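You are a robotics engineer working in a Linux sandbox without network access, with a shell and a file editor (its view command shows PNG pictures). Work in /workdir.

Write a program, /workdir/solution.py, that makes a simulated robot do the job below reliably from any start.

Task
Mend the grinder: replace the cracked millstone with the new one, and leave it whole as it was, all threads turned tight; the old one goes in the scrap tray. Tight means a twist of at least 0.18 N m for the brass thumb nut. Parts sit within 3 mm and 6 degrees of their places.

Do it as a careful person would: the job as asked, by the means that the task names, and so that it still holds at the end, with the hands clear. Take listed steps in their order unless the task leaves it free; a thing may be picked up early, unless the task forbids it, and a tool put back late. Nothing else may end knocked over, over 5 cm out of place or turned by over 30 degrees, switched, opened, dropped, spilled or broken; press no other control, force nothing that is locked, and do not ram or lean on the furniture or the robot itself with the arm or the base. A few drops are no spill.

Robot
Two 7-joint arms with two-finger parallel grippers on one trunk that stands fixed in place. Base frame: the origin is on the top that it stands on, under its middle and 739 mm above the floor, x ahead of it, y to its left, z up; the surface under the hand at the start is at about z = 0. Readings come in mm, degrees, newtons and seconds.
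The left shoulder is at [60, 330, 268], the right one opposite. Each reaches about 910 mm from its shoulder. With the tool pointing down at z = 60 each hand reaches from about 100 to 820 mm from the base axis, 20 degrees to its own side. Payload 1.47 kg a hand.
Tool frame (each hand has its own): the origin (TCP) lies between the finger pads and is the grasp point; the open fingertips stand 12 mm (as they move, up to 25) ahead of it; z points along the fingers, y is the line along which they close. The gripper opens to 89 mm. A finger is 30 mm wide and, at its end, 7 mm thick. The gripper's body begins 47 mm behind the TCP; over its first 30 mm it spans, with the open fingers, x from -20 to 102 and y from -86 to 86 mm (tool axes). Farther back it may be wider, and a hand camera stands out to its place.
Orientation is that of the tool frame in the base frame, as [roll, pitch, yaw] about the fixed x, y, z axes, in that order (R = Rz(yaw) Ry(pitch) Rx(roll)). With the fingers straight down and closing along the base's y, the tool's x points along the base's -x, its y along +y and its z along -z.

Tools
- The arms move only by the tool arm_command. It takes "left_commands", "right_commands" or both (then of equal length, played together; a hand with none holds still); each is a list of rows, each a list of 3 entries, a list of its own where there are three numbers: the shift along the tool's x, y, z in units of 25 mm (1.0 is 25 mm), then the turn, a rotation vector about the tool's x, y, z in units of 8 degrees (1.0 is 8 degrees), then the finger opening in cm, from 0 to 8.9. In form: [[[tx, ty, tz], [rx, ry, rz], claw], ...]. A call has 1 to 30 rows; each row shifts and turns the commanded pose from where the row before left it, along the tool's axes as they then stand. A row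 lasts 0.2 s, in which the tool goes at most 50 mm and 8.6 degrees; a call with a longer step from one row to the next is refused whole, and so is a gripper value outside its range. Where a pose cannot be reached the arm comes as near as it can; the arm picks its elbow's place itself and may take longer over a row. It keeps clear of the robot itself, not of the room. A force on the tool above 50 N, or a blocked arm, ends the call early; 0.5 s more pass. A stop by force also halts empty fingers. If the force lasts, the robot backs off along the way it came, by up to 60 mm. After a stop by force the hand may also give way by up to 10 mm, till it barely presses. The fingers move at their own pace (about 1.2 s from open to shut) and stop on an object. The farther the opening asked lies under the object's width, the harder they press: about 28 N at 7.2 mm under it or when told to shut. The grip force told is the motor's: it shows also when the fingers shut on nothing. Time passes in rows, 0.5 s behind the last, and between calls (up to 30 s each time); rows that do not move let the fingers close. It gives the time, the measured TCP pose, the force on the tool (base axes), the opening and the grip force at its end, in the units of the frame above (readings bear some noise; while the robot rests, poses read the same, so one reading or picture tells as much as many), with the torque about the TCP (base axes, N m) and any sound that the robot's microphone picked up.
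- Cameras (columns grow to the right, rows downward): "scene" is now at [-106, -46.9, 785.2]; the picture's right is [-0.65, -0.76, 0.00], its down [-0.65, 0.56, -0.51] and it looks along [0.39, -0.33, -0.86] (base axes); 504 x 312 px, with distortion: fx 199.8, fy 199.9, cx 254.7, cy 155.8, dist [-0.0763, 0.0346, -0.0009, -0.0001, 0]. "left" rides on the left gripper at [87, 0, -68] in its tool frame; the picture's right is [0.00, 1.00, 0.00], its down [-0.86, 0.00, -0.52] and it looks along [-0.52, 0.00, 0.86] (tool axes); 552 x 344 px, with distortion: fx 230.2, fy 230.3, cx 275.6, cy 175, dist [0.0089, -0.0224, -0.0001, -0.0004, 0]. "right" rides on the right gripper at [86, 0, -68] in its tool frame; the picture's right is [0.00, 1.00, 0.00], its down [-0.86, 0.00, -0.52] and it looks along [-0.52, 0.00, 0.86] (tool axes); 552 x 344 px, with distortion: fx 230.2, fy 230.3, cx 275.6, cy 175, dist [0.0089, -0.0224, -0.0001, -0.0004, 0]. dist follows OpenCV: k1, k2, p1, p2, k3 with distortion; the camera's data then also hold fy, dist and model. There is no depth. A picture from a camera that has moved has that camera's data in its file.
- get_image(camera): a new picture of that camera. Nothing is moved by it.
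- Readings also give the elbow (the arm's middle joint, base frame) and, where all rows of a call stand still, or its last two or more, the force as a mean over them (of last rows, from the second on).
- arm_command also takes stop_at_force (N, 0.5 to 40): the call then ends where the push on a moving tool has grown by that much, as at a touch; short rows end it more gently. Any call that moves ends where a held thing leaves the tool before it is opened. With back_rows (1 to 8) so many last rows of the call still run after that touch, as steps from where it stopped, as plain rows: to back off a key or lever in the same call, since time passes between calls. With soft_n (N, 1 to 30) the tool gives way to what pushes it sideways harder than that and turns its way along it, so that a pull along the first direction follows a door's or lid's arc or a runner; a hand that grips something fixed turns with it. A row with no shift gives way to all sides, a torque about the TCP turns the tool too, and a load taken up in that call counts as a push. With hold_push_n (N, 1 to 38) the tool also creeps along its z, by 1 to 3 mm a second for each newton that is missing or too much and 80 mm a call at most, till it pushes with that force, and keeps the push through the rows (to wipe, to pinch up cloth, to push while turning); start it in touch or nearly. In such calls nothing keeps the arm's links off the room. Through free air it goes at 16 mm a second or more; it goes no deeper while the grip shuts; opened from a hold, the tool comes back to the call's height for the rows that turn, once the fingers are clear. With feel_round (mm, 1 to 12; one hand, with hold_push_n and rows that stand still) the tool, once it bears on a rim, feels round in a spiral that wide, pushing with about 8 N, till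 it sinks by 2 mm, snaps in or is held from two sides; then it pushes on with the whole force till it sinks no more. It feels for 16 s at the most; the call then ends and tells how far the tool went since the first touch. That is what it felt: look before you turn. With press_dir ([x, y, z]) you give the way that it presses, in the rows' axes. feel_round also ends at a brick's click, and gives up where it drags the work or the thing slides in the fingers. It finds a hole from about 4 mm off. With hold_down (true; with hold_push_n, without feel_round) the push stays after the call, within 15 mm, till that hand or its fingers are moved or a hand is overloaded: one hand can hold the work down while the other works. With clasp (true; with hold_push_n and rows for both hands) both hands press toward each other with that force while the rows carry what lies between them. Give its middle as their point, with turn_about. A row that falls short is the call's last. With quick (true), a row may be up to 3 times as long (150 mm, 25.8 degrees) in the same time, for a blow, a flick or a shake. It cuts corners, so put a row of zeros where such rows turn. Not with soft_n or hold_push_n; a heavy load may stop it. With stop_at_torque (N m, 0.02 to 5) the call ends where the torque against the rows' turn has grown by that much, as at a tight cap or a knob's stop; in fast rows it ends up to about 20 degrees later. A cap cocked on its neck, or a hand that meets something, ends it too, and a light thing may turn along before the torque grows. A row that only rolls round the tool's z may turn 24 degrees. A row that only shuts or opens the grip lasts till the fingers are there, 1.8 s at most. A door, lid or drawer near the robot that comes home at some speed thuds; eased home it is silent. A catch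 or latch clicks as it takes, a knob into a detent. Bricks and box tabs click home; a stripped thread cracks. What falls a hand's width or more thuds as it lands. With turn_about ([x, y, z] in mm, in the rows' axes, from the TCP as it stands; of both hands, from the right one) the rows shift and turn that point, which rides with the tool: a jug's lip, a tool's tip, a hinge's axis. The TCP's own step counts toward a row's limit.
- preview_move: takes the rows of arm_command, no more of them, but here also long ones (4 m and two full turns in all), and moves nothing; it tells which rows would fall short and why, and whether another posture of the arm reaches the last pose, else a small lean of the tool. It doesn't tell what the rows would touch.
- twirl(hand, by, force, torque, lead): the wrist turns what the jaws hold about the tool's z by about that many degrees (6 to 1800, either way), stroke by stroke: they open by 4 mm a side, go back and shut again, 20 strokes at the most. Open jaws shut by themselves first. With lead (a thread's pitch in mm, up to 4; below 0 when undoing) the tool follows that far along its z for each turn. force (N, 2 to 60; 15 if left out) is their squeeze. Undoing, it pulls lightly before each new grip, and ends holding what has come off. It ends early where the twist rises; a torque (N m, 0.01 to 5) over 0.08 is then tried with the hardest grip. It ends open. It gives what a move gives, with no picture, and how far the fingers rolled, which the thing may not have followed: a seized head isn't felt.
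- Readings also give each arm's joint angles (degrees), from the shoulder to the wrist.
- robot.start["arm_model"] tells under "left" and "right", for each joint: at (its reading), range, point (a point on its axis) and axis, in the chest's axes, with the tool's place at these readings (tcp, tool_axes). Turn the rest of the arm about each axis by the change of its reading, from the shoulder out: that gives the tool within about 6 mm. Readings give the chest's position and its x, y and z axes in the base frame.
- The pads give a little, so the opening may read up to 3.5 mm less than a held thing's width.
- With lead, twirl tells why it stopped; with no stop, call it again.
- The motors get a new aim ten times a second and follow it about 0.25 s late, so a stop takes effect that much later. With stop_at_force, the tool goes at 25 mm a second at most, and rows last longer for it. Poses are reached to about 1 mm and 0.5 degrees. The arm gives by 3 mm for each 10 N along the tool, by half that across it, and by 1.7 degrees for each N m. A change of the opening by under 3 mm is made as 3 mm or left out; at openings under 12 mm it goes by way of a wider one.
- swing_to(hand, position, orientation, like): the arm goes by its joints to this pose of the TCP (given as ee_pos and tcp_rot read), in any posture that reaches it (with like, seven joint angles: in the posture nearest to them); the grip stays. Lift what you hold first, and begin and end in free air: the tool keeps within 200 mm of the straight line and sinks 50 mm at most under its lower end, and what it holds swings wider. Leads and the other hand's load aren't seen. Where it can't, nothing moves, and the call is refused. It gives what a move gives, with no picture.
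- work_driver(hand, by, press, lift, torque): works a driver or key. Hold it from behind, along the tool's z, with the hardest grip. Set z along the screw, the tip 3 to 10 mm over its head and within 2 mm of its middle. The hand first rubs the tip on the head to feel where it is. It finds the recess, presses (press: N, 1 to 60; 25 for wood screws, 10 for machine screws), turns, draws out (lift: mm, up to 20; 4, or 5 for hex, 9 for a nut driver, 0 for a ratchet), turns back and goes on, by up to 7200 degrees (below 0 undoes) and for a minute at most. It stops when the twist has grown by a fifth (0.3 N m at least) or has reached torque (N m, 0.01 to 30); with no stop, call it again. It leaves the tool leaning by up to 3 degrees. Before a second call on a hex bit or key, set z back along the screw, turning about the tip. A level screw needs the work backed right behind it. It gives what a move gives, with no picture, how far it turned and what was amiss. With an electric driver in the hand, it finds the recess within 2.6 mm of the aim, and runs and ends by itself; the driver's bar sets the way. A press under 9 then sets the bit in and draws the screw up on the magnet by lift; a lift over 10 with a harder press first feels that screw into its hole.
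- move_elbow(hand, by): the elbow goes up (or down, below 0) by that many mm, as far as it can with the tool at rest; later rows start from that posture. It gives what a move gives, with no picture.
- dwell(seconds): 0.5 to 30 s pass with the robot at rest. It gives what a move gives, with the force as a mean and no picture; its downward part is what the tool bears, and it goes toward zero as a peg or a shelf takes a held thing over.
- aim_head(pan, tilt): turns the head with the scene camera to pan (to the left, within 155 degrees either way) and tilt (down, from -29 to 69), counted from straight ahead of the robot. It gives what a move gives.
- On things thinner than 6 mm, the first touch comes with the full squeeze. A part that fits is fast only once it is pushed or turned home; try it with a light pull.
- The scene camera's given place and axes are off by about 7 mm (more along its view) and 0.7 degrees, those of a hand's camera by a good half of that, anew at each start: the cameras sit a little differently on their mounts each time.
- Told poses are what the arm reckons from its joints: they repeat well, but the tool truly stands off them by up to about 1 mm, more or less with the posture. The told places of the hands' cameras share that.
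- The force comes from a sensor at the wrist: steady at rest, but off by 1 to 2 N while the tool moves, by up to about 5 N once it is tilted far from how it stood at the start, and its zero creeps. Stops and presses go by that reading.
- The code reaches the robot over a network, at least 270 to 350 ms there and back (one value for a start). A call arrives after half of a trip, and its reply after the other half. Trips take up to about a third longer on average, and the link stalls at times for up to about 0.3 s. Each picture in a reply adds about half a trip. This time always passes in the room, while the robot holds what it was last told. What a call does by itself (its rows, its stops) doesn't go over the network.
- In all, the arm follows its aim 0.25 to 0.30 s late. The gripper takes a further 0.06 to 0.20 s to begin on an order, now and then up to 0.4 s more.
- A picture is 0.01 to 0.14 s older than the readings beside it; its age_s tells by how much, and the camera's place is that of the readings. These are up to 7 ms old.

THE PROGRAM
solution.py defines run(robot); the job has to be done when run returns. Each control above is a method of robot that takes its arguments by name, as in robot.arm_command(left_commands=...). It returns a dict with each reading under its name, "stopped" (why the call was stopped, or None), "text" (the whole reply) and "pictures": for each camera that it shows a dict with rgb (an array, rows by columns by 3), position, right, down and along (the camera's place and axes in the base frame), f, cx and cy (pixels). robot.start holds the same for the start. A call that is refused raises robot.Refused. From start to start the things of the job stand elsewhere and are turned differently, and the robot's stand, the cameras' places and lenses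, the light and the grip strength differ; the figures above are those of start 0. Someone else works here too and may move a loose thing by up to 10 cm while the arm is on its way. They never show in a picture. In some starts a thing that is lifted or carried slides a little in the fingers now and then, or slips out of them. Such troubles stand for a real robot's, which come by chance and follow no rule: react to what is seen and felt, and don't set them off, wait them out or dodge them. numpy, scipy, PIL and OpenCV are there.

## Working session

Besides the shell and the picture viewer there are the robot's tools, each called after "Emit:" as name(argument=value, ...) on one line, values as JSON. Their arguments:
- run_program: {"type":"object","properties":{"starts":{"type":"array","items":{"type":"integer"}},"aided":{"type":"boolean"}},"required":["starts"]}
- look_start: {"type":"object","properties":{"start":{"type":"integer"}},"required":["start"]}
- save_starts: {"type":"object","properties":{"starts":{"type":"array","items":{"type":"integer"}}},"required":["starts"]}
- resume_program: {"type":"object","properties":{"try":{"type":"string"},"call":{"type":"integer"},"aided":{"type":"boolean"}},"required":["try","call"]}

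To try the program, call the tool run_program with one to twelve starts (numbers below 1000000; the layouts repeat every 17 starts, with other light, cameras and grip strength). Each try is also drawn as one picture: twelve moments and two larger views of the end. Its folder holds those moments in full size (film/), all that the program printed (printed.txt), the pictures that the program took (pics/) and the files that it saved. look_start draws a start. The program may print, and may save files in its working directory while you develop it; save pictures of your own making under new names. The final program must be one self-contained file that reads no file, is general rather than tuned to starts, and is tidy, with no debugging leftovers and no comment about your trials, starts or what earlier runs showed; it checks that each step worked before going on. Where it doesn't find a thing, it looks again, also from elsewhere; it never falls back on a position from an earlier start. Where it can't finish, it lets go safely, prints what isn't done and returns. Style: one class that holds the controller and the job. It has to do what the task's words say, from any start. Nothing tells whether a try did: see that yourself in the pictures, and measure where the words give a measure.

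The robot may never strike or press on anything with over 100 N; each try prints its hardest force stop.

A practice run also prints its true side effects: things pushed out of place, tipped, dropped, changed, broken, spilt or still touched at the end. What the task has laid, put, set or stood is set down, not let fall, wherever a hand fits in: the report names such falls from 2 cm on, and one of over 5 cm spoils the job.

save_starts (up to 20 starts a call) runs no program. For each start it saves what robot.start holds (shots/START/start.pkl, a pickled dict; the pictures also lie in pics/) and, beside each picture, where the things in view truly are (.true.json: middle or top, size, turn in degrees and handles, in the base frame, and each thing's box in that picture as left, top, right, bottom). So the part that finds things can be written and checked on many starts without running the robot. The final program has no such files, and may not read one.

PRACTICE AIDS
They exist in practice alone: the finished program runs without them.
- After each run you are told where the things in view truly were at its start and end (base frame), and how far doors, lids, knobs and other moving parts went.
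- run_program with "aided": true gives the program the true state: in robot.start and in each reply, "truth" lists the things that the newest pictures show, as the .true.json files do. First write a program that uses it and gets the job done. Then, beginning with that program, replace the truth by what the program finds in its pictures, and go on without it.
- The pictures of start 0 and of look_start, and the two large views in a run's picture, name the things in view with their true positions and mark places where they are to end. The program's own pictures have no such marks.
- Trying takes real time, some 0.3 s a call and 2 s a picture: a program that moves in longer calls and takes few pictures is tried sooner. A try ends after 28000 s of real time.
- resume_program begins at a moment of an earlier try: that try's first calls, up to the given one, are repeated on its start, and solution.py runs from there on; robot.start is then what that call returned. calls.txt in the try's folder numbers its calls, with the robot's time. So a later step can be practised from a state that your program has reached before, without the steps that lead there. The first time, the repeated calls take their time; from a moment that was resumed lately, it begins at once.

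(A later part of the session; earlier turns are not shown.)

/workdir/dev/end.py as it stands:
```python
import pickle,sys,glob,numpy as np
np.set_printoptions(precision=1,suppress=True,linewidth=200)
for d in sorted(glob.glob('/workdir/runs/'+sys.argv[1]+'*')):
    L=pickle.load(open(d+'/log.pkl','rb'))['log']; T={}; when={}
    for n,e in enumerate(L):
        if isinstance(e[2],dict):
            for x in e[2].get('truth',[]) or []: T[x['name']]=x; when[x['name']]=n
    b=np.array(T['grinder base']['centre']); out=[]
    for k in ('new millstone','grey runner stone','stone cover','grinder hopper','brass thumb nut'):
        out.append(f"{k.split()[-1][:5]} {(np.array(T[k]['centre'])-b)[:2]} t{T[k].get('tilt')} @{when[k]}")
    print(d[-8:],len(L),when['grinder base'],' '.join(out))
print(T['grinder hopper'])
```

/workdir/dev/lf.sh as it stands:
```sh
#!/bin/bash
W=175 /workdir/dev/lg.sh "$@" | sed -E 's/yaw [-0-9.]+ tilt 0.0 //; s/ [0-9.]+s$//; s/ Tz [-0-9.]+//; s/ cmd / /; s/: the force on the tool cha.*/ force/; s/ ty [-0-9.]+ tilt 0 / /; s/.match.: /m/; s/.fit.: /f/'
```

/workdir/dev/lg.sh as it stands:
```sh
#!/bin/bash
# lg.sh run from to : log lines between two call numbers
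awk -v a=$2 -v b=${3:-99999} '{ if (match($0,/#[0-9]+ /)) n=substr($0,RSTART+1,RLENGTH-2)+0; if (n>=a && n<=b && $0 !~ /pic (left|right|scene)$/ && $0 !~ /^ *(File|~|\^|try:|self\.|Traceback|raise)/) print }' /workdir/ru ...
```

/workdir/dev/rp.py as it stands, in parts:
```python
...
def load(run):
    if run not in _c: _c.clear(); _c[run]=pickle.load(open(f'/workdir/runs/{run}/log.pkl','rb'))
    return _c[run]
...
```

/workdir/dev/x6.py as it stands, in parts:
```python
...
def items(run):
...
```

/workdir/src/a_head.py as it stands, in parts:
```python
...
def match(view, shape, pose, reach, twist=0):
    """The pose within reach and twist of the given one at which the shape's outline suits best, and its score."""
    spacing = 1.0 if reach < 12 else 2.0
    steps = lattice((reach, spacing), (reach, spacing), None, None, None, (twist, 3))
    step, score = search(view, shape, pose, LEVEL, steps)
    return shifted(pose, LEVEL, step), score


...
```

View /workdir/runs/038_start322/film.png

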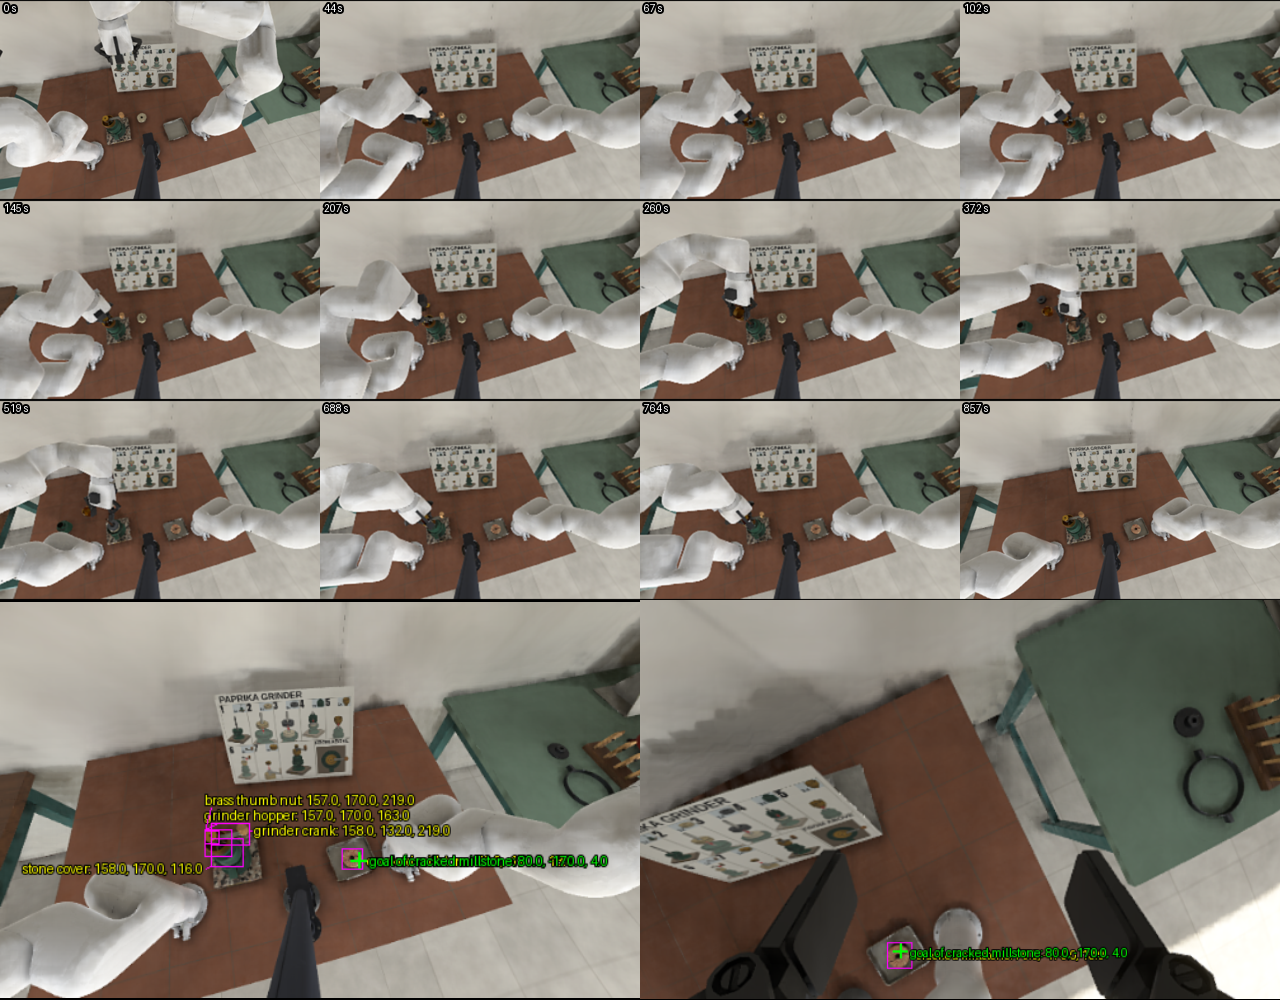

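```bash
cd /workdir && export OMP_NUM_THREADS=1 OPENBLAS_NUM_THREADS=1 && cat > dev/end2.py <<'E'
import pickle,sys,glob,numpy as np
np.set_printoptions(precision=2,suppress=True,linewidth=200)
R=[]
for d in sorted(sum([glob.glob('/workdir/runs/'+a+'*') for a in sys.argv[1:]],[])):
    try: D=pickle.load(open(d+'/log.pkl','rb'))
    except Exception: continue
    L=D['log']; T={}; b0=None
    for n,e in enumerate(L):
        if isinstance(e[2],dict):
            for x in e[2].get('truth',[]) or []: T[x['name']]=x
            if b0 is None and 'grinder base' in T: b0=np.array(T['grinder base']['centre'])
    if 'grinder base' not in T or T['brass thumb nut']['centre'][2]!=219 or T['new millstone']['centre'][2]!=94: continue
    b=np.array(T['grinder base']['centre']); y=np.radians(D['ctx'][-1]['after']['station_yaw']); F=np.array([[np.cos(y),-np.sin(y)],[np.sin(y),np.cos(y)]])
    r=[(np.array(T[k]['centre'])-b)[:2]@F for k in ('new millstone','grey runner stone','stone cover','grinder hopper')]+[(b-b0)[:2]@F]
    R.append(np.ravel(r))
R=np.array(R); print(len(R)); print('mill runner cover hopper base-move (toward camera side, aside)'); print(R.mean(0)); print(R.std(0)); print(np.sort(np.linalg.norm(R.reshape(len(R),-1,2),axis=2),0)[-6:].T)
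E
python dev/end2.py 024 028 029 030 038
```

```text
35
mill runner cover hopper base-move (toward camera side, aside)
[ 0.48  0.05  0.43  0.1   0.54  0.09  0.79  0.14  0.4  -0.19]
[0.75 0.58 0.69 0.65 0.7  0.63 0.89 0.9  0.85 0.69]
[[1.41 1.41 1.41 1.41 1.41 1.41]
 [1.41 1.41 1.41 1.41 1.41 1.41]
 [1.41 1.41 1.41 1.41 1.41 2.  ]
 [2.24 2.24 2.24 2.24 2.24 3.  ]
 [2.   2.   2.   2.   2.24 3.  ]]
```

```bash
cd /workdir && dev/lf.sh 038_start311 222 268 | grep -v "n=1 " | cut -c1-150 | head -90
```

```text
 #222 573s r n=21 saf=12 [201.7 -124.1 281.1] [55.7 37.4 -0. ] F [-0.3 0.1 0.1] op 88.3 
> pick hopper 
 > choose_grip hopper 
 = grip right [190. 99.5 58.9 70. 38. ] 40 22
 > choose_grip hopper 
 = grip right [190. 99.5 58.9 70. 38. ] 40 22
 #223 576s r n=10 [190.5 98.5 128.1] [69.9 38.4 -0.3] F [-0.4 0.1 -0.2] op 77.5 
 = locate hopper at [189.8 99.3 0. ] ERR [-0.4 -1. 0. ] {'s': 0.88, 'f': 0.91}
 #225 581s r n=15 saf=4.0 [189.8 100.1 60.2] [69.9 37.9 -0.2] F [-0.5 0.4 0.2] op 77.5 
 = locate hopper at [189.8 99.6 0. ] ERR [-0.1 -0.9 0. ] {'s': 0.83, 'f': 0.75}
 #228 587s r n=14 saf=12 [190.5 100.5 129.1] [69.8 37.9 0.2] F [-0.4 0.3 -0.8] op 57.4 
> put_on hopper
 #229 592s r n=16 [203.3 -124.1 292.5] [55.5 37.9 -0.4] F [-0.6 0.1 -0.8] op 57.4 
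 = locate_load hopper at [201.9 -124.6 232.2] yaw 55.5 tilt 0.7 ERR [-0.2 0.1 0.2] ty -42.0 tilt 1 {'s': 0.84, 'f': 0.79} off [36.4 -0.2 47.8] lean 39
 = locate_base base at [202.2 -124.2 0.2] ERR [0.6 -1.1 0.2] {'s': 0.66, 'f': 0.74}
 = locate_top cover at [202.3 -124.3 85.2] ERR [-0.1 -0.4 0.2] {'s': 0.78, 'f': 0.83}
 #231 595s r n=11 saf=4.0 [203.6 -123. 245.1] [55.6 39. 0.2] F [-0.3 0.1 -0.6] op 57.4 
 = locate_load hopper at [202.2 -124.3 185.2] yaw 55.5 tilt 0.6 ERR [-0.1 -0.3 0.2] ty -42.0 tilt 1 {'s': 0.88, 'f': 0.76} off [36.6 -0.2 47.8] lean 3
 = locate_base base at [202.7 -122.8 -0.3] ERR [2. -0.7 -0.3] {'s': 0.65, 'f': 0.81}
 = locate_top cover at [202.8 -123.3 84.7] ERR [1.1 -0.3 -0.3] {'s': 0.64, 'f': 0.74}
 > feel_in hopper
 #233 600s r n=28 saf=2 [204. -122.3 207.3] [55.5 38.9 0.2] F [-0.4 -0.1 0.7] op 57.4 STOP row 14  force
 #235 603s r n=21 saf=2 [204.4 -122.1 207.6] [55.5 38.9 -0.3] F [-0.6 0.1 0.6] op 57.4 STOP row 8 : force
 #237 607s r n=21 saf=2 [203. -123.8 207.1] [55.5 39. 0.2] F [-0.5 0.1 0.3] op 57.4 STOP row 9 : force
 #239 611s r n=21 saf=2 [205.4 -120.4 207.3] [55.5 39. 0.2] F [-0.3 0.1 0.3] op 57.4 STOP row 8 : force
 #241 614s r n=21 saf=2 [204. -120.6 207.3] [55.6 39.5 -0.4] F [-0.3 0.2 0.5] op 57.4 STOP row 8 : force
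 #243 618s r n=21 saf=2 [202.9 -122. 207.3] [55.5 39. 0.2] F [-0.1 -0.1 0.2] op 57.4 STOP row 8 : force
 #245 621s r n=21 saf=2 [204. -123.3 207.3] [55.5 39. 0.2] F [-0.6 -0.2 0.2] op 57.4 STOP row 8 : force
 #247 624s r n=21 saf=2 [205.7 -122.4 207.4] [55.1 38.9 -0.3] F [-0.8 -0.1 0.6] op 57.4 STOP row 8 : force
 #249 628s r n=21 saf=2 [202.2 -123.2 207. ] [55.6 39. 0.2] F [-0.5 -0.2 0.4] op 57.4 STOP row 9 : force
 #251 632s r n=21 saf=2 [205.2 -121.1 207.5] [55.6 38.9 -0.3] F [-0.4 -0.1 0.6] op 57.4 STOP row 8 : force
 #253 635s r n=21 saf=2 [204. -125.3 207.2] [55.1 39. -0.3] F [-0.5 -0.3 0.3] op 57.4 STOP row 8 : force
 #255 639s r n=21 saf=2 [204.7 -123.7 207.4] [55.6 39.5 0.2] F [-0.3 0. 0.4] op 57.4 STOP row 9 : force
 !! feel_in LookupError("the hopper doesn't go into its seat") 
> back_off hopper
 #257 644s r n=17 saf=12 [204.5 -124.6 292.6] [55.6 39.4 -0.4] F [-0.2 0.2 -0.8] op 57.4 
> put_on hopper
 #258 646s r n=3 [204.3 -121.8 293.1] [55.5 39. -0.1] F [-0.2 0. -0.7] op 57.4 
 = locate_load hopper at [202.6 -123. 232.8] yaw 55.5 tilt 0.6 ERR [-0.2 0.2 -0.2] ty -42.0 tilt 1 {'s': 0.89, 'f': 0.8} off [36.6 -0.2 47.7] lean 39.
 = locate_base base at [202.2 -123.4 0.4] ERR [1.2 -0.7 0.4] {'s': 0.64, 'f': 0.66}
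 = locate_top cover at [202.3 -124.3 85.4] ERR [-0.1 -0.4 0.4] {'s': 0.75, 'f': 0.8}
 #260 650s r n=11 saf=4.0 [203.3 -123.1 245.5] [55.6 39.1 -0.1] F [-0.4 0. -0.7] op 57.4 
 = locate_load hopper at [202.1 -124.2 185.5] yaw 55.5 tilt 1.4 ERR [-0. -0.3 -0.5] ty -42.0 tilt 1 {'s': 0.89, 'f': 0.81} off [36.8 -0.3 47.6] lean 3
 = locate_base base at [202.8 -122.5 -0.5] ERR [2.3 -0.7 -0.5] {'s': 0.67, 'f': 0.66}
 = locate_top cover at [202.7 -123.5 84.5] ERR [0.8 -0.3 -0.5] {'s': 0.66, 'f': 0.77}
 > feel_in hopper
 #262 654s r n=28 saf=2 [204.1 -123.2 207.3] [55. 39. 0.4] F [-0.4 0. 0.5] op 57.4 STOP row 14  force
 #264 658s r n=21 saf=2 [203.4 -121.8 207.3] [55.5 39. -0.1] F [-0.2 0.1 0.1] op 57.4 STOP row 9 : force
 #266 661s r n=21 saf=2 [203.5 -123.5 207. ] [55.5 39.1 0.4] F [-0.4 0.1 0.5] op 57.4 STOP row 9 : force
 #268 665s r n=21 saf=2 [204.6 -121.3 207.4] [55.5 39.5 -0.1] F [-0.4 -0.2 0.2] op 57.4 STOP row 8 : force
```

```bash
cd /workdir && dev/lf.sh 038_start318 314 328 | grep -v "n=1 " | cut -c1-150; echo; dev/lf.sh 038_start319 285 299 | grep -v "n=1 " | cut -c1-150
```

```text
 #315 816s l n=15 saf=12 [310.1 187.1 96.9] [-30. 0.1 -0.1] F [-0.3 0. -0.9] op 25.5 
> put_on nut
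 #316 820s l n=16 [157.3 170.4 287.4] [29.4 -0.2 -0.2] F [0.1 0. -0.4] op 25.5 
 = locate_load nut at [156.1 171.6 261.6] yaw 29.4 tilt 0.6 ERR [-0. 1.7 -0.4] {'s': 0.96, 'f': 0.7} off [-1.6 0. 26.1] lean 0.0
 = locate_base base at [156.3 170.6 1.4] ERR [1.4 -0.1 1.4] {'s': 0.75, 'f': 0.84}
 = locate_top crank at [156.9 172.5 200.4] yaw -91.0 tilt 5.9 ERR [2.2 1.3 0.5] ty -90.0 tilt 5 {'s': 0.72, 'f': 0.75}
 > feel_in nut
 #318 826s l n=18 saf=2 [158.6 170.9 243. ] [29.8 0.2 0.1] F [-0.2 0.4 0.4] op 25.5 STOP row 18 : force
 #319 828s l n=9 hold_push_n=3 [158.5 170.5 243.2] [-145.8 -0.1 -0.3] F [-1.1 -0.3 3.7] op 25.5 
 #320 831s l n=10 saf=4 [158. 170.5 248.3] [-145.2 -0.1 -0.2] F [0. 0. -0.8] op 25.5 
 !! put_on LookupError("the nut's thread didn't take") 
> back_off nut
 #321 832s l n=3 saf=12 [158.4 170.8 258.9] [-145.2 -0. -0.2] F [-0.2 0. -0.6] op 25.5 
> put_on nut
 #322 837s l n=16 [158.4 170.9 273.6] [-58.1 0.2 0. ] F [-0.2 0.1 -0.4] op 25.5 
 #323 840s l n=15 [157.8 170. 289. ] [29.4 -0.1 -0.1] F [-0.3 0. -0.2] op 25.5 
 = locate_load nut at [156.8 170.9 262.7] yaw 29.4 tilt 0.2 ERR [-0.6 1.3 -0.3] {'s': 0.99, 'f': 0.75} off [-1.6 0.1 26.2] lean 0.1
 = locate_base base at [156.4 170.8 1.3] ERR [1.6 -0. 1.3] {'s': 0.78, 'f': 0.86}
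 = locate_top crank at [156.4 172. 200.3] yaw -90.9 tilt 5.8 ERR [1.5 1.1 0.4] ty -90.0 tilt 5 {'s': 0.7, 'f': 0.72}
 > feel_in nut
 #325 846s l n=19 saf=2 [155.5 170.1 242. ] [28.8 0.4 -0. ] F [-0.1 0.4 0. ] op 25.5 STOP row 18 : force
 #326 849s l n=9 hold_push_n=3 [154.7 169.6 241.6] [-145.7 -0.3 0.2] F [-7.8 3.3 3.5] op 25.5 
 #327 850s l n=10 saf=4 [154.7 169.7 241.6] [-145.8 -0.3 0.2] F [-4.1 1.4 1.5] op 25.5 STOP row 2 : force

 #286 732s l n=14 saf=12 [372.2 217.9 96.6] [-9.9 0.1 -0.3] F [-0.4 0.5 -0.3] op 27.6 
> put_on nut
 #287 736s l n=14 [205.3 123.5 289.4] [32.5 0.2 0.1] F [-0.3 0.7 -0.1] op 27.6 
 = locate_load nut at [203.5 122.5 261.9] ERR [-1.5 0.4 -0.1] {'s': 0.94, 'f': 0.59} off [-1.1 0.1 27.5] lean 0.3
 = locate_base base at [206.8 121.8 1.2] ERR [3.1 1.4 1.2] {'s': 0.73, 'f': 0.78}
 = locate_top crank at [205.9 121.7 200.2] yaw -90.8 tilt 6.0 ERR [1.5 1.8 0.2] ty -90.0 tilt 5 {'s': 0.66, 'f': 0.76}
 > feel_in nut
 #289 741s l n=19 saf=2 [208.2 120.9 245.3] [32.4 0.3 -0. ] F [-0.6 0.6 0.9] op 27.6 STOP row 19 : force
 #290 744s l n=9 hold_push_n=3 [208.2 121.2 245.3] [-142.5 -0.4 0.1] F [-1.3 0.6 3.5] op 27.6 
 #291 747s l n=10 saf=4 [207.5 121.8 250.6] [-142.4 -0.4 0.1] F [-0.4 0.4 -0.3] op 27.6 
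 !! put_on LookupError("the nut's thread didn't take") 
> back_off nut
 #292 748s l n=2 saf=12 [207.9 121.7 260.7] [-142.4 -0.4 0.1] F [-0.2 0.2 -0.2] op 27.6 
> put_on nut
 #293 752s l n=16 [207.9 121.3 275.4] [-54.8 -0.3 0.1] F [-0.3 0.4 0. ] op 27.6 
 #294 756s l n=15 [208.5 122.1 290.2] [33.5 0. -0.1] F [-0.3 0.4 -0.4] op 27.6 
 = locate_load nut at [206.4 121.4 262.8] ERR [-1.7 0.3 -0.2] {'s': 0.97, 'f': 0.59} off [-1.2 0. 27.5] lean 0.3
 = locate_base base at [206.9 121.6 1.1] ERR [3. 1.1 1.1] {'s': 0.75, 'f': 0.75}
 = locate_top crank at [206.1 121.8 200.1] yaw -90.5 tilt 6.0 ERR [2. 1.6 0.1] ty -90.0 tilt 5 {'s': 0.68, 'f': 0.77}
 > feel_in nut
 #296 762s l n=19 saf=2 [206.7 120.8 244.4] [32.9 0.4 0.2] F [0.3 -1.3 -1.6] op 27.6 STOP row 18 : force
 #297 764s l n=9 hold_push_n=3 [204.4 119.1 243.9] [-142.3 -1.1 0.1] F [-8.1 -6.3 3.9] op 27.6 
 #298 766s l n=10 saf=4 [204.4 119. 243.9] [-142.6 -0.9 0.1] F [-4.6 -1.9 0.9] op 27.6 STOP row 2 : force
```

```bash
cd /workdir && dev/lf.sh 038_start311 268 290 | grep -v "n=1 " | cut -c1-150 | head -30; cat > dev/z20.py <<'E'
import glob,re,sys,collections
S=collections.defaultdict(list)
for d in sorted(sum([glob.glob('/workdir/runs/'+a+'*') for a in sys.argv[1:]],[])):
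    cur=None
    for l in open(d+'/log.txt'):
        m=re.match(r'\s*> feel_in (.*)',l)
        if m: cur=m.group(1).strip(); S[cur].append(0); continue
        if cur and not l.startswith('    '): cur=None
        if cur and 'stop_at_force=2 ' in l: S[cur][-1]+=1
for k,v in S.items(): print(k,len(v),sorted(collections.Counter(v).items()))
E
python dev/z20.py 024 028 029 030 038
```

```text
 #268 665s r n=21 saf=2 [204.6 -121.3 207.4] [55.5 39.5 -0.1] F [-0.4 -0.2 0.2] op 57.4 STOP row 8 : force
 #270 670s r n=21 saf=2 [202.6 -123.6 195.3] [55.5 38.9 -0.1] F [-0.2 0.1 0. ] op 57.4 STOP row 18  force
 #272 675s r n=10 saf=12 [203.3 -123.1 240.2] [55.5 38.9 -0.1] F [-0.2 0.2 -0.3] op 77.5 
 = locate_base base at [201.5 -125.1 -0.5] ERR [-0.6 -1.1 -0.5] {'s': 0.71, 'f': 0.63}
 = locate_top hopper at [201.4 -125.3 134.5] ERR [-1.4 -0.2 -0.5] {'s': 0.96, 'f': 0.86}
 #274 679s r n=11 saf=12 [203. -122.7 292. ] [55.5 39. 0.4] F [0. 0.1 -0.2] op 77.5 
> pick crank 
 > choose_grip crank 
 = grip right [399.8 -140.2 26.9 119.2 0. ] 40 20
 > choose_grip crank 
 = grip right [399.8 -140.2 26.9 119.2 0. ] 40 20
 #275 683s r n=14 [400.2 -141.2 96.7] [119.1 -0.1 0. ] F [-0.1 -0.2 0.2] op 41.5 
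 = locate crank at [399.6 -140.1 0. ] ERR [-0.7 0.4 0. ] {'s': 0.76, 'f': 0.84}
 #277 687s r n=15 saf=4.0 [399.5 -139.4 26.9] [119. -0.1 0. ] F [-0.3 0.3 0.1] op 41.5 
 = locate crank at [399.4 -139.2 0. ] ERR [0.2 0.2 0. ] {'s': 0.92, 'f': 0.93}
 #280 693s r n=14 saf=12 [399.5 -139.9 96.9] [119. -0.1 0. ] F [-0.1 0.2 -0.8] op 19.2 
> put_on crank
 #281 697s r n=14 [200. -125.9 274.8] [134.7 0.2 -0.1] F [-0.3 0.3 -0.4] op 19.2 
 = locate_load crank at [200.7 -126.3 247.7] yaw -45.3 tilt 1.0 ERR [0.7 0.5 1.8] ty -45.0 tilt 2 {'s': 0.64, 'f': 0.77} off [-0.1 0.1 26.9] lean 0.1
 = locate_base base at [202.1 -124.9 0.9] ERR [-1.4 -0.1 0.9] {'s': 0.79, 'f': 0.8}
 > feel_in crank
 #283 702s r n=27 saf=2 [203. -124.3 237. ] [134.2 0. 0.3] F [-0.8 0.3 0.3] op 19.2 STOP row 17  force
 #284 704s r n=15 saf=5 [202.8 -124.1 236.6] [134.7 0. -0.3] F [-1.5 0.3 0.2] op 19.2 STOP row 6 : force
 #285 708s r n=2 hold_push_n=4 feel_round=3 press_dir=[2.168404344971009e-19, 0.005235963831419822, 0.9999862922474269] [201.8 -123.7 226.3] [134.7 0.
 right joints allow a turn about the tool's z of: [320.0, -170.0] | the right tool went since the first touch: [-1.1, 0.5, -10.2]
 #287 713s r n=10 saf=12 [201.3 -123.7 272. ] [134.7 0.4 0.4] F [-0.1 0.3 0.3] op 40.3 
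 = locate_base base at [202.8 -124.7 0.8] ERR [-1.1 -0.1 0.8] {'s': 0.78, 'f': 0.81}
 = locate_top crank at [201. -122.7 199.8] yaw -45.4 tilt 5.8 ERR [0.5 0.1 -0.1] ty -45.0 tilt 5 {'s': 0.61, 'f': 0.76}
> pick nut 
 > choose_grip nut 
new millstone 42 [(1, 22), (2, 18), (4, 2)]
runner stone 43 [(1, 23), (2, 16), (3, 2), (4, 2)]
cover 42 [(1, 28), (2, 8), (3, 5), (4, 1)]
hopper 44 [(1, 18), (2, 10), (3, 4), (4, 4), (5, 1), (6, 1), (7, 1), (9, 1), (12, 4)]
crank 38 [(1, 29), (2, 5), (4, 2), (6, 1), (11, 1)]
nut 46 [(1, 46)]
```

Emit:
run_program(starts=[329,330,331,333,334,346,347,348,350,351,327,335], aided=true)

```text
start 329: the program ran to its end; ended at 828 s after 352 calls; force stops 0; side effects: none; picture: runs/039_start329/film.png
truly, at the start (base frame, mm): new millstone middle [275.0, -281.0, 9.0], turned -27.0 degrees; grey runner stone middle [255.0, -130.0, 112.0], turned -90.0 degrees; stone cover middle [255.0, -130.0, 116.0], turned -90.0 degrees; grinder hopper middle [255.0, -130.0, 163.0], turned -90.0 degrees; grinder crank middle [255.0, -168.0, 219.0], turned -90.0 degrees; brass thumb nut middle [255.0, -130.0, 219.0], turned -90.0 degrees; scrap top [257.0, -450.0, 4.0], turned -89.0 degrees; grinder base middle [255.0, -130.0, 109.0], turned -90.0 degrees; grinder leaflet middle [525.0, -423.0, 133.0], turned -87.0 degrees; scrap tray middle [257.0, -450.0, 11.0], turned -89.0 degrees
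truly, at the end (base frame, mm): new millstone middle [255.0, -129.0, 94.0], turned -11.0 degrees; stone cover middle [255.0, -128.0, 116.0], turned -89.0 degrees; grinder hopper middle [255.0, -128.0, 163.0], turned -142.0 degrees; grinder crank middle [255.0, -167.0, 219.0], turned -90.0 degrees; brass thumb nut middle [255.0, -130.0, 219.0], turned 177.0 degrees; cracked millstone middle [256.0, -449.0, 13.0], turned -176.0 degrees; scrap top [257.0, -450.0, 4.0], turned -89.0 degrees
calls 353 time 828.2 cpu 32 tight True

start 330: the program ran to its end; ended at 824 s after 338 calls; force stops 0; side effects: none; picture: runs/039_start330/film.png
truly, at the start (base frame, mm): new millstone middle [195.0, -338.0, 9.0], turned -61.0 degrees; grey runner stone middle [166.0, -159.0, 112.0], turned -45.0 degrees; stone cover middle [166.0, -159.0, 116.0], turned -45.0 degrees; grinder hopper middle [166.0, -159.0, 163.0], turned -45.0 degrees; grinder crank middle [193.0, -186.0, 219.0], turned -45.0 degrees; brass thumb nut middle [166.0, -159.0, 219.0], turned -45.0 degrees; scrap top [326.0, -490.0, 4.0], turned -29.0 degrees
truly, at the end (base frame, mm): new millstone middle [167.0, -157.0, 94.0], turned -13.0 degrees; stone cover middle [167.0, -157.0, 116.0], turned -42.0 degrees; grinder hopper middle [167.0, -157.0, 163.0], turned -43.0 degrees; grinder crank middle [193.0, -184.0, 219.0], turned -46.0 degrees; brass thumb nut middle [167.0, -158.0, 219.0], turned 161.0 degrees; cracked millstone middle [326.0, -490.0, 13.0], turned -134.0 degrees; scrap top [326.0, -490.0, 4.0], turned -29.0 degrees
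calls 339 time 823.4 cpu 37 tight True #87 nut slipped out of fingers|#182 runner stone?

start 331: the program ran to its end; ended at 877 s after 362 calls; force stops 0; side effects: none; picture: runs/039_start331/film.png
truly, at the start (base frame, mm): new millstone middle [424.0, 77.0, 9.0], turned 84.0 degrees; grey runner stone middle [265.0, 131.0, 112.0], turned 45.0 degrees; stone cover middle [265.0, 131.0, 116.0], turned 45.0 degrees; grinder hopper middle [265.0, 131.0, 163.0], turned 45.0 degrees; grinder crank middle [292.0, 157.0, 219.0], turned 45.0 degrees; brass thumb nut middle [265.0, 131.0, 219.0], turned 45.0 degrees; scrap top [528.0, 283.0, 4.0], turned 66.0 degrees; grinder leaflet middle [350.0, 543.0, 133.0], turned 60.0 degrees
truly, at the end (base frame, mm): grey runner stone middle [265.0, 133.0, 112.0], turned 43.0 degrees; stone cover middle [265.0, 133.0, 116.0], turned 37.0 degrees; grinder hopper middle [265.0, 133.0, 163.0], turned 43.0 degrees; grinder crank middle [291.0, 159.0, 219.0], turned 45.0 degrees; brass thumb nut middle [265.0, 132.0, 219.0], turned 146.0 degrees; cracked millstone middle [530.0, 283.0, 13.0], turned -12.0 degrees; scrap top [528.0, 283.0, 4.0], turned 66.0 degrees
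calls 363 time 877.3 cpu 33 tight True #248 hopper doesn't go into its seat

start 333: the program ran to its end; ended at 986 s after 390 calls; force stops 0; side effects: none; picture: runs/039_start333/film.png
truly, at the start (base frame, mm): new millstone middle [247.0, -355.0, 9.0], turned -19.0 degrees; grey runner stone middle [237.0, -159.0, 112.0], turned -45.0 degrees; stone cover middle [237.0, -159.0, 116.0], turned -45.0 degrees; grinder hopper middle [237.0, -159.0, 163.0], turned -45.0 degrees; grinder crank middle [263.0, -186.0, 219.0], turned -45.0 degrees; brass thumb nut middle [237.0, -159.0, 219.0], turned -45.0 degrees; scrap top [535.0, -384.0, 4.0], turned -43.0 degrees; grinder base middle [237.0, -159.0, 109.0], turned -45.0 degrees
truly, at the end (base frame, mm): new millstone middle [238.0, -157.0, 94.0], turned 30.0 degrees; stone cover middle [238.0, -157.0, 116.0], turned 42.0 degrees; grinder hopper middle [238.0, -157.0, 163.0], turned -64.0 degrees; grinder crank middle [264.0, -184.0, 219.0], turned -45.0 degrees; brass thumb nut middle [238.0, -158.0, 219.0], turned 53.0 degrees; cracked millstone middle [536.0, -383.0, 13.0], turned -159.0 degrees; scrap top [535.0, -384.0, 4.0], turned -43.0 degrees
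calls 391 time 985.8 cpu 39 tight True #89 nut slipped out of fingers|#226 runner stone slipped out of fingers|#268 hopper slipped out of fingers

start 334: the program ran to its end; ended at 818 s after 331 calls; force stops 0; side effects: none; picture: runs/039_start334/film.png
truly, at the start (base frame, mm): new millstone middle [161.0, -21.0, 9.0], turned -91.0 degrees; grey runner stone middle [205.0, 120.0, 112.0], turned -90.0 degrees; stone cover middle [205.0, 120.0, 116.0], turned -90.0 degrees; grinder hopper middle [205.0, 120.0, 163.0], turned -90.0 degrees; grinder crank middle [205.0, 82.0, 219.0], turned -90.0 degrees; brass thumb nut middle [205.0, 120.0, 219.0], turned -90.0 degrees; scrap top [281.0, -206.0, 4.0], turned -94.0 degrees; grinder leaflet middle [537.0, -118.0, 133.0], turned -99.0 degrees; scrap tray middle [281.0, -206.0, 11.0], turned -94.0 degrees; grinder base middle [205.0, 120.0, 109.0], turned -90.0 degrees
truly, at the end (base frame, mm): grey runner stone middle [207.0, 120.0, 112.0], turned -55.0 degrees; stone cover middle [207.0, 120.0, 116.0], turned -61.0 degrees; grinder hopper middle [208.0, 120.0, 163.0], turned -61.0 degrees; grinder crank middle [206.0, 83.0, 219.0], turned -91.0 degrees; brass thumb nut middle [207.0, 120.0, 219.0], turned -1.0 degrees; cracked millstone middle [280.0, -205.0, 13.0], turned 96.0 degrees; scrap top [281.0, -206.0, 4.0], turned -94.0 degrees
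calls 332 time 818.0 cpu 32 tight True

start 346: the program ran to its end; ended at 881 s after 355 calls; force stops 0; side effects: none; picture: runs/039_start346/film.png
truly, at the start (base frame, mm): new millstone middle [275.0, -281.0, 9.0], turned -27.0 degrees; grey runner stone middle [255.0, -130.0, 112.0], turned -90.0 degrees; stone cover middle [255.0, -130.0, 116.0], turned -90.0 degrees; grinder hopper middle [255.0, -130.0, 163.0], turned -90.0 degrees; grinder crank middle [255.0, -168.0, 219.0], turned -90.0 degrees; brass thumb nut middle [255.0, -130.0, 219.0], turned -90.0 degrees; scrap top [257.0, -450.0, 4.0], turned -89.0 degrees; grinder leaflet middle [525.0, -423.0, 133.0], turned -87.0 degrees; scrap tray middle [257.0, -450.0, 11.0], turned -89.0 degrees
truly, at the end (base frame, mm): new millstone middle [256.0, -130.0, 94.0], turned -11.0 degrees; stone cover middle [256.0, -130.0, 116.0], turned -179.0 degrees; grinder hopper middle [256.0, -131.0, 163.0], turned -81.0 degrees; grinder crank middle [255.0, -167.0, 219.0], turned -90.0 degrees; brass thumb nut middle [255.0, -130.0, 219.0], turned 90.0 degrees; cracked millstone middle [255.0, -449.0, 13.0], turned -175.0 degrees; scrap top [257.0, -450.0, 4.0], turned -89.0 degrees
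calls 356 time 880.5 cpu 34 tight True #252 nut's thread didn't take|#256 nut has shifted in fingers|#274 nut's thread didn't take

start 347: the program ran to its end; ended at 817 s after 329 calls; force stops 0; side effects: none; picture: runs/039_start347/film.png
truly, at the start (base frame, mm): new millstone middle [195.0, -338.0, 9.0], turned -61.0 degrees; grey runner stone middle [166.0, -159.0, 112.0], turned -45.0 degrees; stone cover middle [166.0, -159.0, 116.0], turned -45.0 degrees; grinder hopper middle [166.0, -159.0, 163.0], turned -45.0 degrees; grinder crank middle [193.0, -186.0, 219.0], turned -45.0 degrees; brass thumb nut middle [166.0, -159.0, 219.0], turned -45.0 degrees; scrap top [326.0, -490.0, 4.0], turned -29.0 degrees; scrap tray middle [326.0, -490.0, 11.0], turned -29.0 degrees
truly, at the end (base frame, mm): new millstone middle [165.0, -157.0, 94.0], turned -16.0 degrees; stone cover middle [165.0, -156.0, 116.0], turned -49.0 degrees; grinder hopper middle [165.0, -156.0, 163.0], turned -46.0 degrees; grinder crank middle [192.0, -184.0, 219.0], turned -45.0 degrees; brass thumb nut middle [165.0, -157.0, 219.0], turned -25.0 degrees; cracked millstone middle [325.0, -488.0, 13.0], turned -134.0 degrees; scrap top [326.0, -490.0, 4.0], turned -29.0 degrees
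calls 330 time 816.6 cpu 33 tight True

start 348: the program ran to its end; ended at 841 s after 335 calls; force stops 0; side effects: none; picture: runs/039_start348/film.png
truly, at the start (base frame, mm): new millstone middle [424.0, 77.0, 9.0], turned 84.0 degrees; grey runner stone middle [265.0, 131.0, 112.0], turned 45.0 degrees; stone cover middle [265.0, 131.0, 116.0], turned 45.0 degrees; grinder hopper middle [265.0, 131.0, 163.0], turned 45.0 degrees; grinder crank middle [292.0, 157.0, 219.0], turned 45.0 degrees; brass thumb nut middle [265.0, 131.0, 219.0], turned 45.0 degrees; scrap top [528.0, 283.0, 4.0], turned 66.0 degrees; grinder leaflet middle [350.0, 543.0, 133.0], turned 60.0 degrees; grinder base middle [265.0, 131.0, 109.0], turned 45.0 degrees; scrap tray middle [528.0, 283.0, 11.0], turned 66.0 degrees
truly, at the end (base frame, mm): grey runner stone middle [266.0, 131.0, 112.0], turned 42.0 degrees; stone cover middle [265.0, 132.0, 116.0], turned 48.0 degrees; grinder hopper middle [265.0, 132.0, 163.0], turned 44.0 degrees; grinder crank middle [291.0, 158.0, 219.0], turned 45.0 degrees; brass thumb nut middle [265.0, 131.0, 219.0], turned 158.0 degrees; cracked millstone middle [529.0, 285.0, 13.0], turned 149.0 degrees; scrap top [528.0, 283.0, 4.0], turned 66.0 degrees
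calls 336 time 840.6 cpu 32 tight True

start 350: the program ran to its end; ended at 833 s after 340 calls; force stops 0; side effects: none; picture: runs/039_start350/film.png
truly, at the start (base frame, mm): new millstone middle [247.0, -355.0, 9.0], turned -19.0 degrees; grey runner stone middle [237.0, -159.0, 112.0], turned -45.0 degrees; stone cover middle [237.0, -159.0, 116.0], turned -45.0 degrees; grinder hopper middle [237.0, -159.0, 163.0], turned -45.0 degrees; grinder crank middle [263.0, -186.0, 219.0], turned -45.0 degrees; brass thumb nut middle [237.0, -159.0, 219.0], turned -45.0 degrees; scrap top [535.0, -384.0, 4.0], turned -43.0 degrees; grinder base middle [237.0, -159.0, 109.0], turned -45.0 degrees
truly, at the end (base frame, mm): new millstone middle [238.0, -159.0, 94.0], turned 35.0 degrees; stone cover middle [238.0, -159.0, 116.0], turned -88.0 degrees; grinder hopper middle [238.0, -158.0, 163.0], turned -43.0 degrees; grinder crank middle [263.0, -185.0, 219.0], turned -46.0 degrees; brass thumb nut middle [237.0, -159.0, 219.0], turned 75.0 degrees; cracked millstone middle [534.0, -384.0, 13.0], turned -144.0 degrees; scrap top [535.0, -384.0, 4.0], turned -43.0 degrees
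calls 341 time 832.5 cpu 42 tight True #195 right hand touched something on its way down|#203 cover?

start 351: the program ran to its end; ended at 803 s after 322 calls; force stops 0; side effects: none; picture: runs/039_start351/film.png
truly, at the start (base frame, mm): new millstone middle [161.0, -21.0, 9.0], turned -91.0 degrees; grey runner stone middle [205.0, 120.0, 112.0], turned -90.0 degrees; stone cover middle [205.0, 120.0, 116.0], turned -90.0 degrees; grinder hopper middle [205.0, 120.0, 163.0], turned -90.0 degrees; grinder crank middle [205.0, 82.0, 219.0], turned -90.0 degrees; brass thumb nut middle [205.0, 120.0, 219.0], turned -90.0 degrees; scrap top [281.0, -206.0, 4.0], turned -94.0 degrees; grinder leaflet middle [537.0, -118.0, 133.0], turned -99.0 degrees; grinder base middle [205.0, 120.0, 109.0], turned -90.0 degrees
truly, at the end (base frame, mm): grey runner stone middle [206.0, 121.0, 112.0], turned -57.0 degrees; stone cover middle [205.0, 121.0, 116.0], turned -61.0 degrees; grinder hopper middle [206.0, 121.0, 163.0], turned -64.0 degrees; grinder crank middle [205.0, 83.0, 219.0], turned -91.0 degrees; brass thumb nut middle [205.0, 120.0, 219.0], turned -2.0 degrees; cracked millstone middle [279.0, -207.0, 13.0], turned 95.0 degrees; scrap top [281.0, -206.0, 4.0], turned -94.0 degrees
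calls 323 time 802.6 cpu 32 tight True

start 327: the program ran to its end; ended at 822 s after 327 calls; force stops 0; side effects: none; picture: runs/039_start327/film.png
truly, at the start (base frame, mm): new millstone middle [424.0, -214.0, 9.0], turned 140.0 degrees; stone cover middle [201.0, -124.0, 116.0], turned -45.0 degrees; grinder hopper middle [201.0, -124.0, 163.0], turned -45.0 degrees; grinder crank middle [228.0, -150.0, 219.0], turned -45.0 degrees; brass thumb nut middle [201.0, -124.0, 219.0], turned -45.0 degrees; scrap top [302.0, -368.0, 4.0], turned -38.0 degrees; grinder leaflet middle [623.0, -106.0, 133.0], turned -51.0 degrees; grinder base middle [201.0, -124.0, 109.0], turned -45.0 degrees
truly, at the end (base frame, mm): new millstone middle [202.0, -124.0, 94.0], turned -124.0 degrees; stone cover middle [202.0, -124.0, 116.0], turned -46.0 degrees; grinder hopper middle [203.0, -124.0, 163.0], turned -45.0 degrees; grinder crank middle [228.0, -150.0, 219.0], turned -45.0 degrees; brass thumb nut middle [202.0, -124.0, 219.0], turned 59.0 degrees; cracked millstone middle [301.0, -368.0, 13.0], turned -81.0 degrees; scrap top [302.0, -368.0, 4.0], turned -38.0 degrees
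calls 328 time 821.5 cpu 33 tight True

start 335: the program ran to its end; ended at 846 s after 334 calls; force stops 0; side effects: none; picture: runs/039_start335/film.png
truly, at the start (base frame, mm): new millstone middle [147.0, 29.0, 9.0], turned 1.0 degrees; grey runner stone middle [155.0, 170.0, 112.0], turned -90.0 degrees; stone cover middle [155.0, 170.0, 116.0], turned -90.0 degrees; grinder hopper middle [155.0, 170.0, 163.0], turned -90.0 degrees; grinder crank middle [155.0, 132.0, 219.0], turned -90.0 degrees; brass thumb nut middle [155.0, 170.0, 219.0], turned -90.0 degrees; scrap top [8.0, -147.0, 4.0], turned -108.0 degrees; grinder leaflet middle [515.0, -77.0, 133.0], turned -91.0 degrees
truly, at the end (base frame, mm): grey runner stone middle [155.0, 170.0, 112.0], turned -79.0 degrees; stone cover middle [154.0, 170.0, 116.0], turned -56.0 degrees; grinder hopper middle [155.0, 169.0, 163.0], turned -61.0 degrees; grinder crank middle [155.0, 132.0, 219.0], turned -91.0 degrees; brass thumb nut middle [155.0, 170.0, 219.0], turned 74.0 degrees; cracked millstone middle [5.0, -147.0, 13.0], turned -50.0 degrees; scrap top [8.0, -147.0, 4.0], turned -108.0 degrees
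calls 335 time 845.4 cpu 31 tight True
```

```bash
cd /workdir; grep -ih "sound" runs/03[89]_*/log.txt | sed -E 's/.*(sound[^|]*).*/\1/I' | sed -E 's/[0-9.]+/N/g' | sort | uniq -c | sort -rn | head; grep -h -A1 "torque=0.26" runs/03[89]_*/log.txt | grep -o "STOP.*\|fingers rolled.*\|stops so far[^|]*" | paste - - | sed 's/the twist at the wrist //' | sort | uniq -c | cut -c1-150; python dev/end2.py 038 039
```

```text
      1 STOP rose to the torque asked for	fingers rolled: 1.0 | strokes: 2
      8 STOP rose to the torque asked for	fingers rolled: 10.0 | strokes: 2
      1 STOP rose to the torque asked for	fingers rolled: 11.0 | strokes: 2
      1 STOP rose to the torque asked for	fingers rolled: 20.0 | strokes: 2
      1 STOP rose to the torque asked for	fingers rolled: 21.0 | strokes: 2
      2 fingers rolled: 1.0 | strokes: 2	STOP rose to the torque asked for
      1 fingers rolled: 10.0 | strokes: 2	
      4 fingers rolled: 10.0 | strokes: 2	STOP rose to the torque asked for
      1 fingers rolled: 11.0 | strokes: 2	STOP rose to the torque asked for
      1 fingers rolled: 180.0 | strokes: 2	STOP rose to the torque asked for
      1 fingers rolled: 20.0 | strokes: 2	STOP rose to the torque asked for
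      1 fingers rolled: 30.0 | strokes: 2	STOP rose to the torque asked for
      1 fingers rolled: 40.0 | strokes: 2	STOP rose to the torque asked for
      1 fingers rolled: 9.0 | strokes: 2	STOP rose to the torque asked for
24
mill runner cover hopper base-move (toward camera side, aside)
[0.48 0.07 0.42 0.07 0.57 0.08 0.85 0.11 0.53 0.03]
[0.61 0.66 0.58 0.6  0.69 0.67 0.77 0.79 0.68 0.61]
[[1.41 1.41 1.41 1.41 1.41 1.41]
 [1.   1.41 1.41 1.41 1.41 1.41]
 [1.   1.41 1.41 1.41 2.   2.  ]
 [1.41 1.41 2.   2.24 2.24 3.  ]
 [1.41 1.41 1.41 2.   2.   2.24]]
```

```bash
cd /workdir && dev/lf.sh 039_start350 190 206 | grep -v "n=1 " | cut -c1-150; echo; dev/lf.sh 039_start346 248 282 | grep -v "n=1 \|choose_grip\|= grip" | cut -c1-140
```

```text
 #190 478s r n=10 saf=12 [239.5 -158.6 177.8] [43.6 38.5 -0.1] F [0. -0.4 0.3] op 78.4 
 = locate_base base at [237.3 -160.2 -0.9] ERR [-0.6 -1.1 -0.9] {'s': 0.71, 'f': 0.73}
 = locate_top runner stone at [238.3 -159.5 102.1] ERR [-0.1 -0.5 -0.9] {'s': 0.63, 'f': 0.75}
 #192 483s r n=17 saf=12 [239.6 -158.4 263. ] [43.6 38.5 -0.1] F [0. -0.5 0.4] op 78.4 
> pick cover 
 > choose_grip cover 
 = grip right [401.2 101.1 49.6 10. 38. ] 40 21
 > choose_grip cover 
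 = grip right [401.2 101.1 49.6 10. 38. ] 40 21
 #193 486s r n=10 [400.2 101.6 118. ] [10.3 38.3 0.3] F [0. 0. 0.5] op 88.8 
 = locate cover at [401. 101.2 0. ] ERR [0.8 -1. 0. ] {'s': 0.77, 'f': 0.82}
 #195 490s r n=15 saf=4.0 [401.6 101.3 74.2] [9.8 38. -0.2] F [0. -0.4 0.3] op 88.8 STOP row 12  force
 !! pick LookupError('the right hand touched something on its way down') 
> back_off 
 #197 492s r n=4 saf=12 [401.6 101.4 92.8] [9.8 38. -0.2] F [0.1 -0.3 0. ] op 88.8 
> regain 
 > seek crank 
 #198 495s r n=11 [379.3 -49.6 269.8] [-0.1 -19.1 0. ] F [0.1 -0.6 -0.1] op 88.8 
 = find crank at [403. -52. 0.] ERR [1.6 -2.1 0. ] {'s': 0.86}
> regain 
 > seek nut 
 #200 500s r n=5 [290.2 11.1 270.7] [-0.1 -19.1 0.1] F [0.1 -0.6 0.1] op 88.8 
 = find nut at [312. 9. 0.] ERR [1. -2. 0.] {'s': 1.0}
> pick cover 
 > choose_grip cover 
 = grip right [401. 101.2 49.6 100. 38. ] 40 21
 > choose_grip cover 
 = grip right [401. 101.2 49.6 100. 38. ] 40 21
 #202 506s r n=21 [401.1 101.8 120. ] [100.1 38.1 -0.1] F [-0.1 -0.5 0.3] op 88.8 
 !! locate LookupError("the cover isn't where it was") {'s': 0.35, 'f': 0.36}
> back_off 
> regain 
 > seek cover 
 #205 511s r n=11 [404.2 81.6 270.3] [100.2 -19. 0.1] F [-0.1 -0.3 -0.2] op 88.8 
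 = find cover at [409. 47. 0.] ERR [1.3 1.8 0. ] {'s': 0.84}
> pick cover 
 > choose_grip cover 
 = grip right [409. 47. 49.6 50. 38. ] 40 22
 > choose_grip cover 
 = grip right [409. 47. 49.6 50. 38. ] 40 22

 #248 626s r n=16 [253.8 -129.9 287.9] [133.4 0.1 -0. ] F [0.2 0. -0.9] op 27.2 
 = locate_load nut at [253.7 -129.4 260.2] ERR [0.7 -0.2 -0.8] {'s': 0.85, 'f': 0.54} off [1. -0. 27.5] lean 0.3
 = locate_base base at [256.2 -130.6 0.9] ERR [-1.2 -0.5 0.9] {'s': 0.8, 'f': 0.79}
 = locate_top crank at [256.2 -129.7 199.9] yaw -90.9 tilt 5.9 ERR [-0.4 -0.4 -0. ] ty -90.0 tilt 5 {'s': 0.77, 'f': 0.68}
 > feel_in nut
 #250 631s r n=18 saf=2 [257.2 -130.7 245.3] [133.8 0.5 -0. ] F [0.1 -0.1 -0.1] op 27.2 STOP row 18  force
 #251 634s r n=9 hold_push_n=3 [257.5 -131.5 245.4] [-41.3 -0.4 -0. ] F [0.8 0.1 -0.1] op 27.2 
 #252 637s r n=10 saf=4 [257.5 -131.3 250.9] [-41.3 -0.4 -0.1] F [0.5 0.1 -1.1] op 27.6 
 !! put_on LookupError("the nut's thread didn't take") 
> back_off nut
 #253 638s r n=2 saf=12 [257.4 -131.3 260.6] [-41.3 -0.3 -0.1] F [0.4 -0.2 -1.1] op 27.6 
> put_on nut
 #254 642s r n=16 [256.7 -131. 275.7] [46.1 0. 0.3] F [0.4 0.1 -1. ] op 27.6 
 #255 646s r n=15 [257.8 -131.2 289.8] [133.6 -0.1 -0.1] F [0.4 -0.1 -1.1] op 27.6 
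 = locate_load nut at [259.7 -133.3 261.2] yaw 133.5 tilt 7.5 ERR [-1.8 -0.3 -2.9] ty 9.0 tilt 6 {'s': 0.85, 'f': 0.88} off [-2.9 0.1 28.4] 
 !! put_on LookupError('the nut has shifted in the fingers') 
> back_off nut
> park nut
 > set_down 149.27131346106069 nut
 #257 651s r n=14 [272.9 42.8 97.8] [149.5 7.8 -0. ] F [0.3 0.2 -1. ] op 27.6 
 = locate_load nut at [279.6 39.2 69.6] yaw 149.5 tilt 0.3 ERR [-2.6 -0.6 -2.4] ty 25.0 tilt 2 {'s': 0.96, 'f': 0.88} off [-3. 0.2 28.3] lea
 #259 655s r n=2 saf=8 [274.1 43.1 58.3] [149.5 7.7 -0.1] F [0.2 0. -0.8] op 27.6 
 #260 658s r n=29 saf=2 [274.7 43.7 27. ] [149. 7.3 0.1] F [0.6 0.3 -0.2] op 27.6 STOP row 16  force
 #262 664s r n=15 saf=12 [274.1 43.9 98.2] [149. 7.3 0.1] F [0. 0. -0.5] op 40.5 
 = locate nut at [278.7 42.4 0. ] ERR [0.5 -0.2 -0. ] {'s': 0.96, 'f': 0.7}
> pick nut 
 #264 668s r n=15 [279.4 41.6 96.8] [60. 0.3 -0.2] F [0.2 0.3 -0.3] op 46.4 
 = locate nut at [279.6 42. 0. ] ERR [0.3 -0.5 -0. ] {'s': 0.94, 'f': 0.79}
 #266 673s r n=15 saf=4.0 [278.6 42.8 27.6] [60.2 -0.2 -0.1] F [0.2 0. -0.1] op 46.4 
 = locate nut at [279.7 42.8 0. ] ERR [1. -0.2 -0. ] {'s': 0.97, 'f': 0.55}
 #269 679s r n=14 saf=12 [278.9 43.1 96.3] [60.2 -0.2 0. ] F [0.1 -0.1 -1.1] op 27.6 
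> put_on nut
 #270 683s r n=16 [254.9 -130.6 289.1] [133.1 -0.2 -0. ] F [0.3 0.1 -0.7] op 27.6 
 = locate_load nut at [255.3 -130.2 261.5] yaw 133.0 tilt 0.4 ERR [1. -0. -0.5] {'s': 0.9, 'f': 0.59} off [0.2 0. 27.6] lean -0.1
 = locate_base base at [256.9 -130.5 0.9] ERR [-1.6 -1. 0.9] {'s': 0.8, 'f': 0.76}
 = locate_top crank at [257.1 -129.8 199.9] yaw -90.9 tilt 5.9 ERR [-1.1 -1. -0. ] ty -90.0 tilt 5 {'s': 0.78, 'f': 0.6}
 > feel_in nut
 #272 689s r n=18 saf=2 [259.3 -131.9 245.5] [133.5 0.3 -0. ] F [0.1 -0.3 -0.2] op 27.6 STOP row 18  force
 #273 692s r n=9 hold_push_n=3 [259. -131.8 245.5] [-41.6 -0.2 0.2] F [-1.7 -0.9 4. ] op 27.2 
 #274 695s r n=10 saf=4 [258.6 -131.9 250.6] [-41.3 -0.2 0.2] F [0.4 -0.2 -1.1] op 27.2 
 !! put_on LookupError("the nut's thread didn't take") 
> back_off nut
 #275 696s r n=3 saf=12 [259.2 -131.4 261.3] [-41.3 -0.2 -0.3] F [0.3 0.1 -1. ] op 27.2 
> put_on nut
 #276 700s r n=16 [258.2 -131.8 275.9] [45.8 -0. -0.2] F [0.2 -0.1 -1.1] op 27.2 
 #277 704s r n=15 [256.6 -130.1 290.7] [133.3 -0.1 0.3] F [0.2 0.1 -0.9] op 27.2 
 = locate_load nut at [256.6 -130.3 262.6] yaw 133.2 tilt 0.7 ERR [0.8 -0.2 -0.4] {'s': 0.88, 'f': 0.57} off [0.1 -0. 27.6] lean -0.0
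 = locate_base base at [256.5 -130.6 1.2] ERR [-1.5 -0.6 1.2] {'s': 0.8, 'f': 0.76}
 = locate_top crank at [256.5 -129.7 200.2] yaw -90.8 tilt 5.9 ERR [-0.7 -0.7 0.3] ty -90.0 tilt 5 {'s': 0.77, 'f': 0.7}
 > feel_in nut
 #279 710s r n=19 saf=2 [254.5 -129.2 244.5] [133.7 -0. -0.2] F [0.9 -0.3 -1.5] op 27.2 STOP row 19  force
 #280 712s r n=9 hold_push_n=3 [255.1 -129.6 243.9] [-41.7 -0. 0.1] F [2.8 -2.8 2.4] op 26.0 
 #281 714s r n=10 saf=4 [255.1 -129.6 243.9] [-41.8 -0. 0. ] F [0.5 -0.2 -0.1] op 26.0 STOP row 3 : force
```

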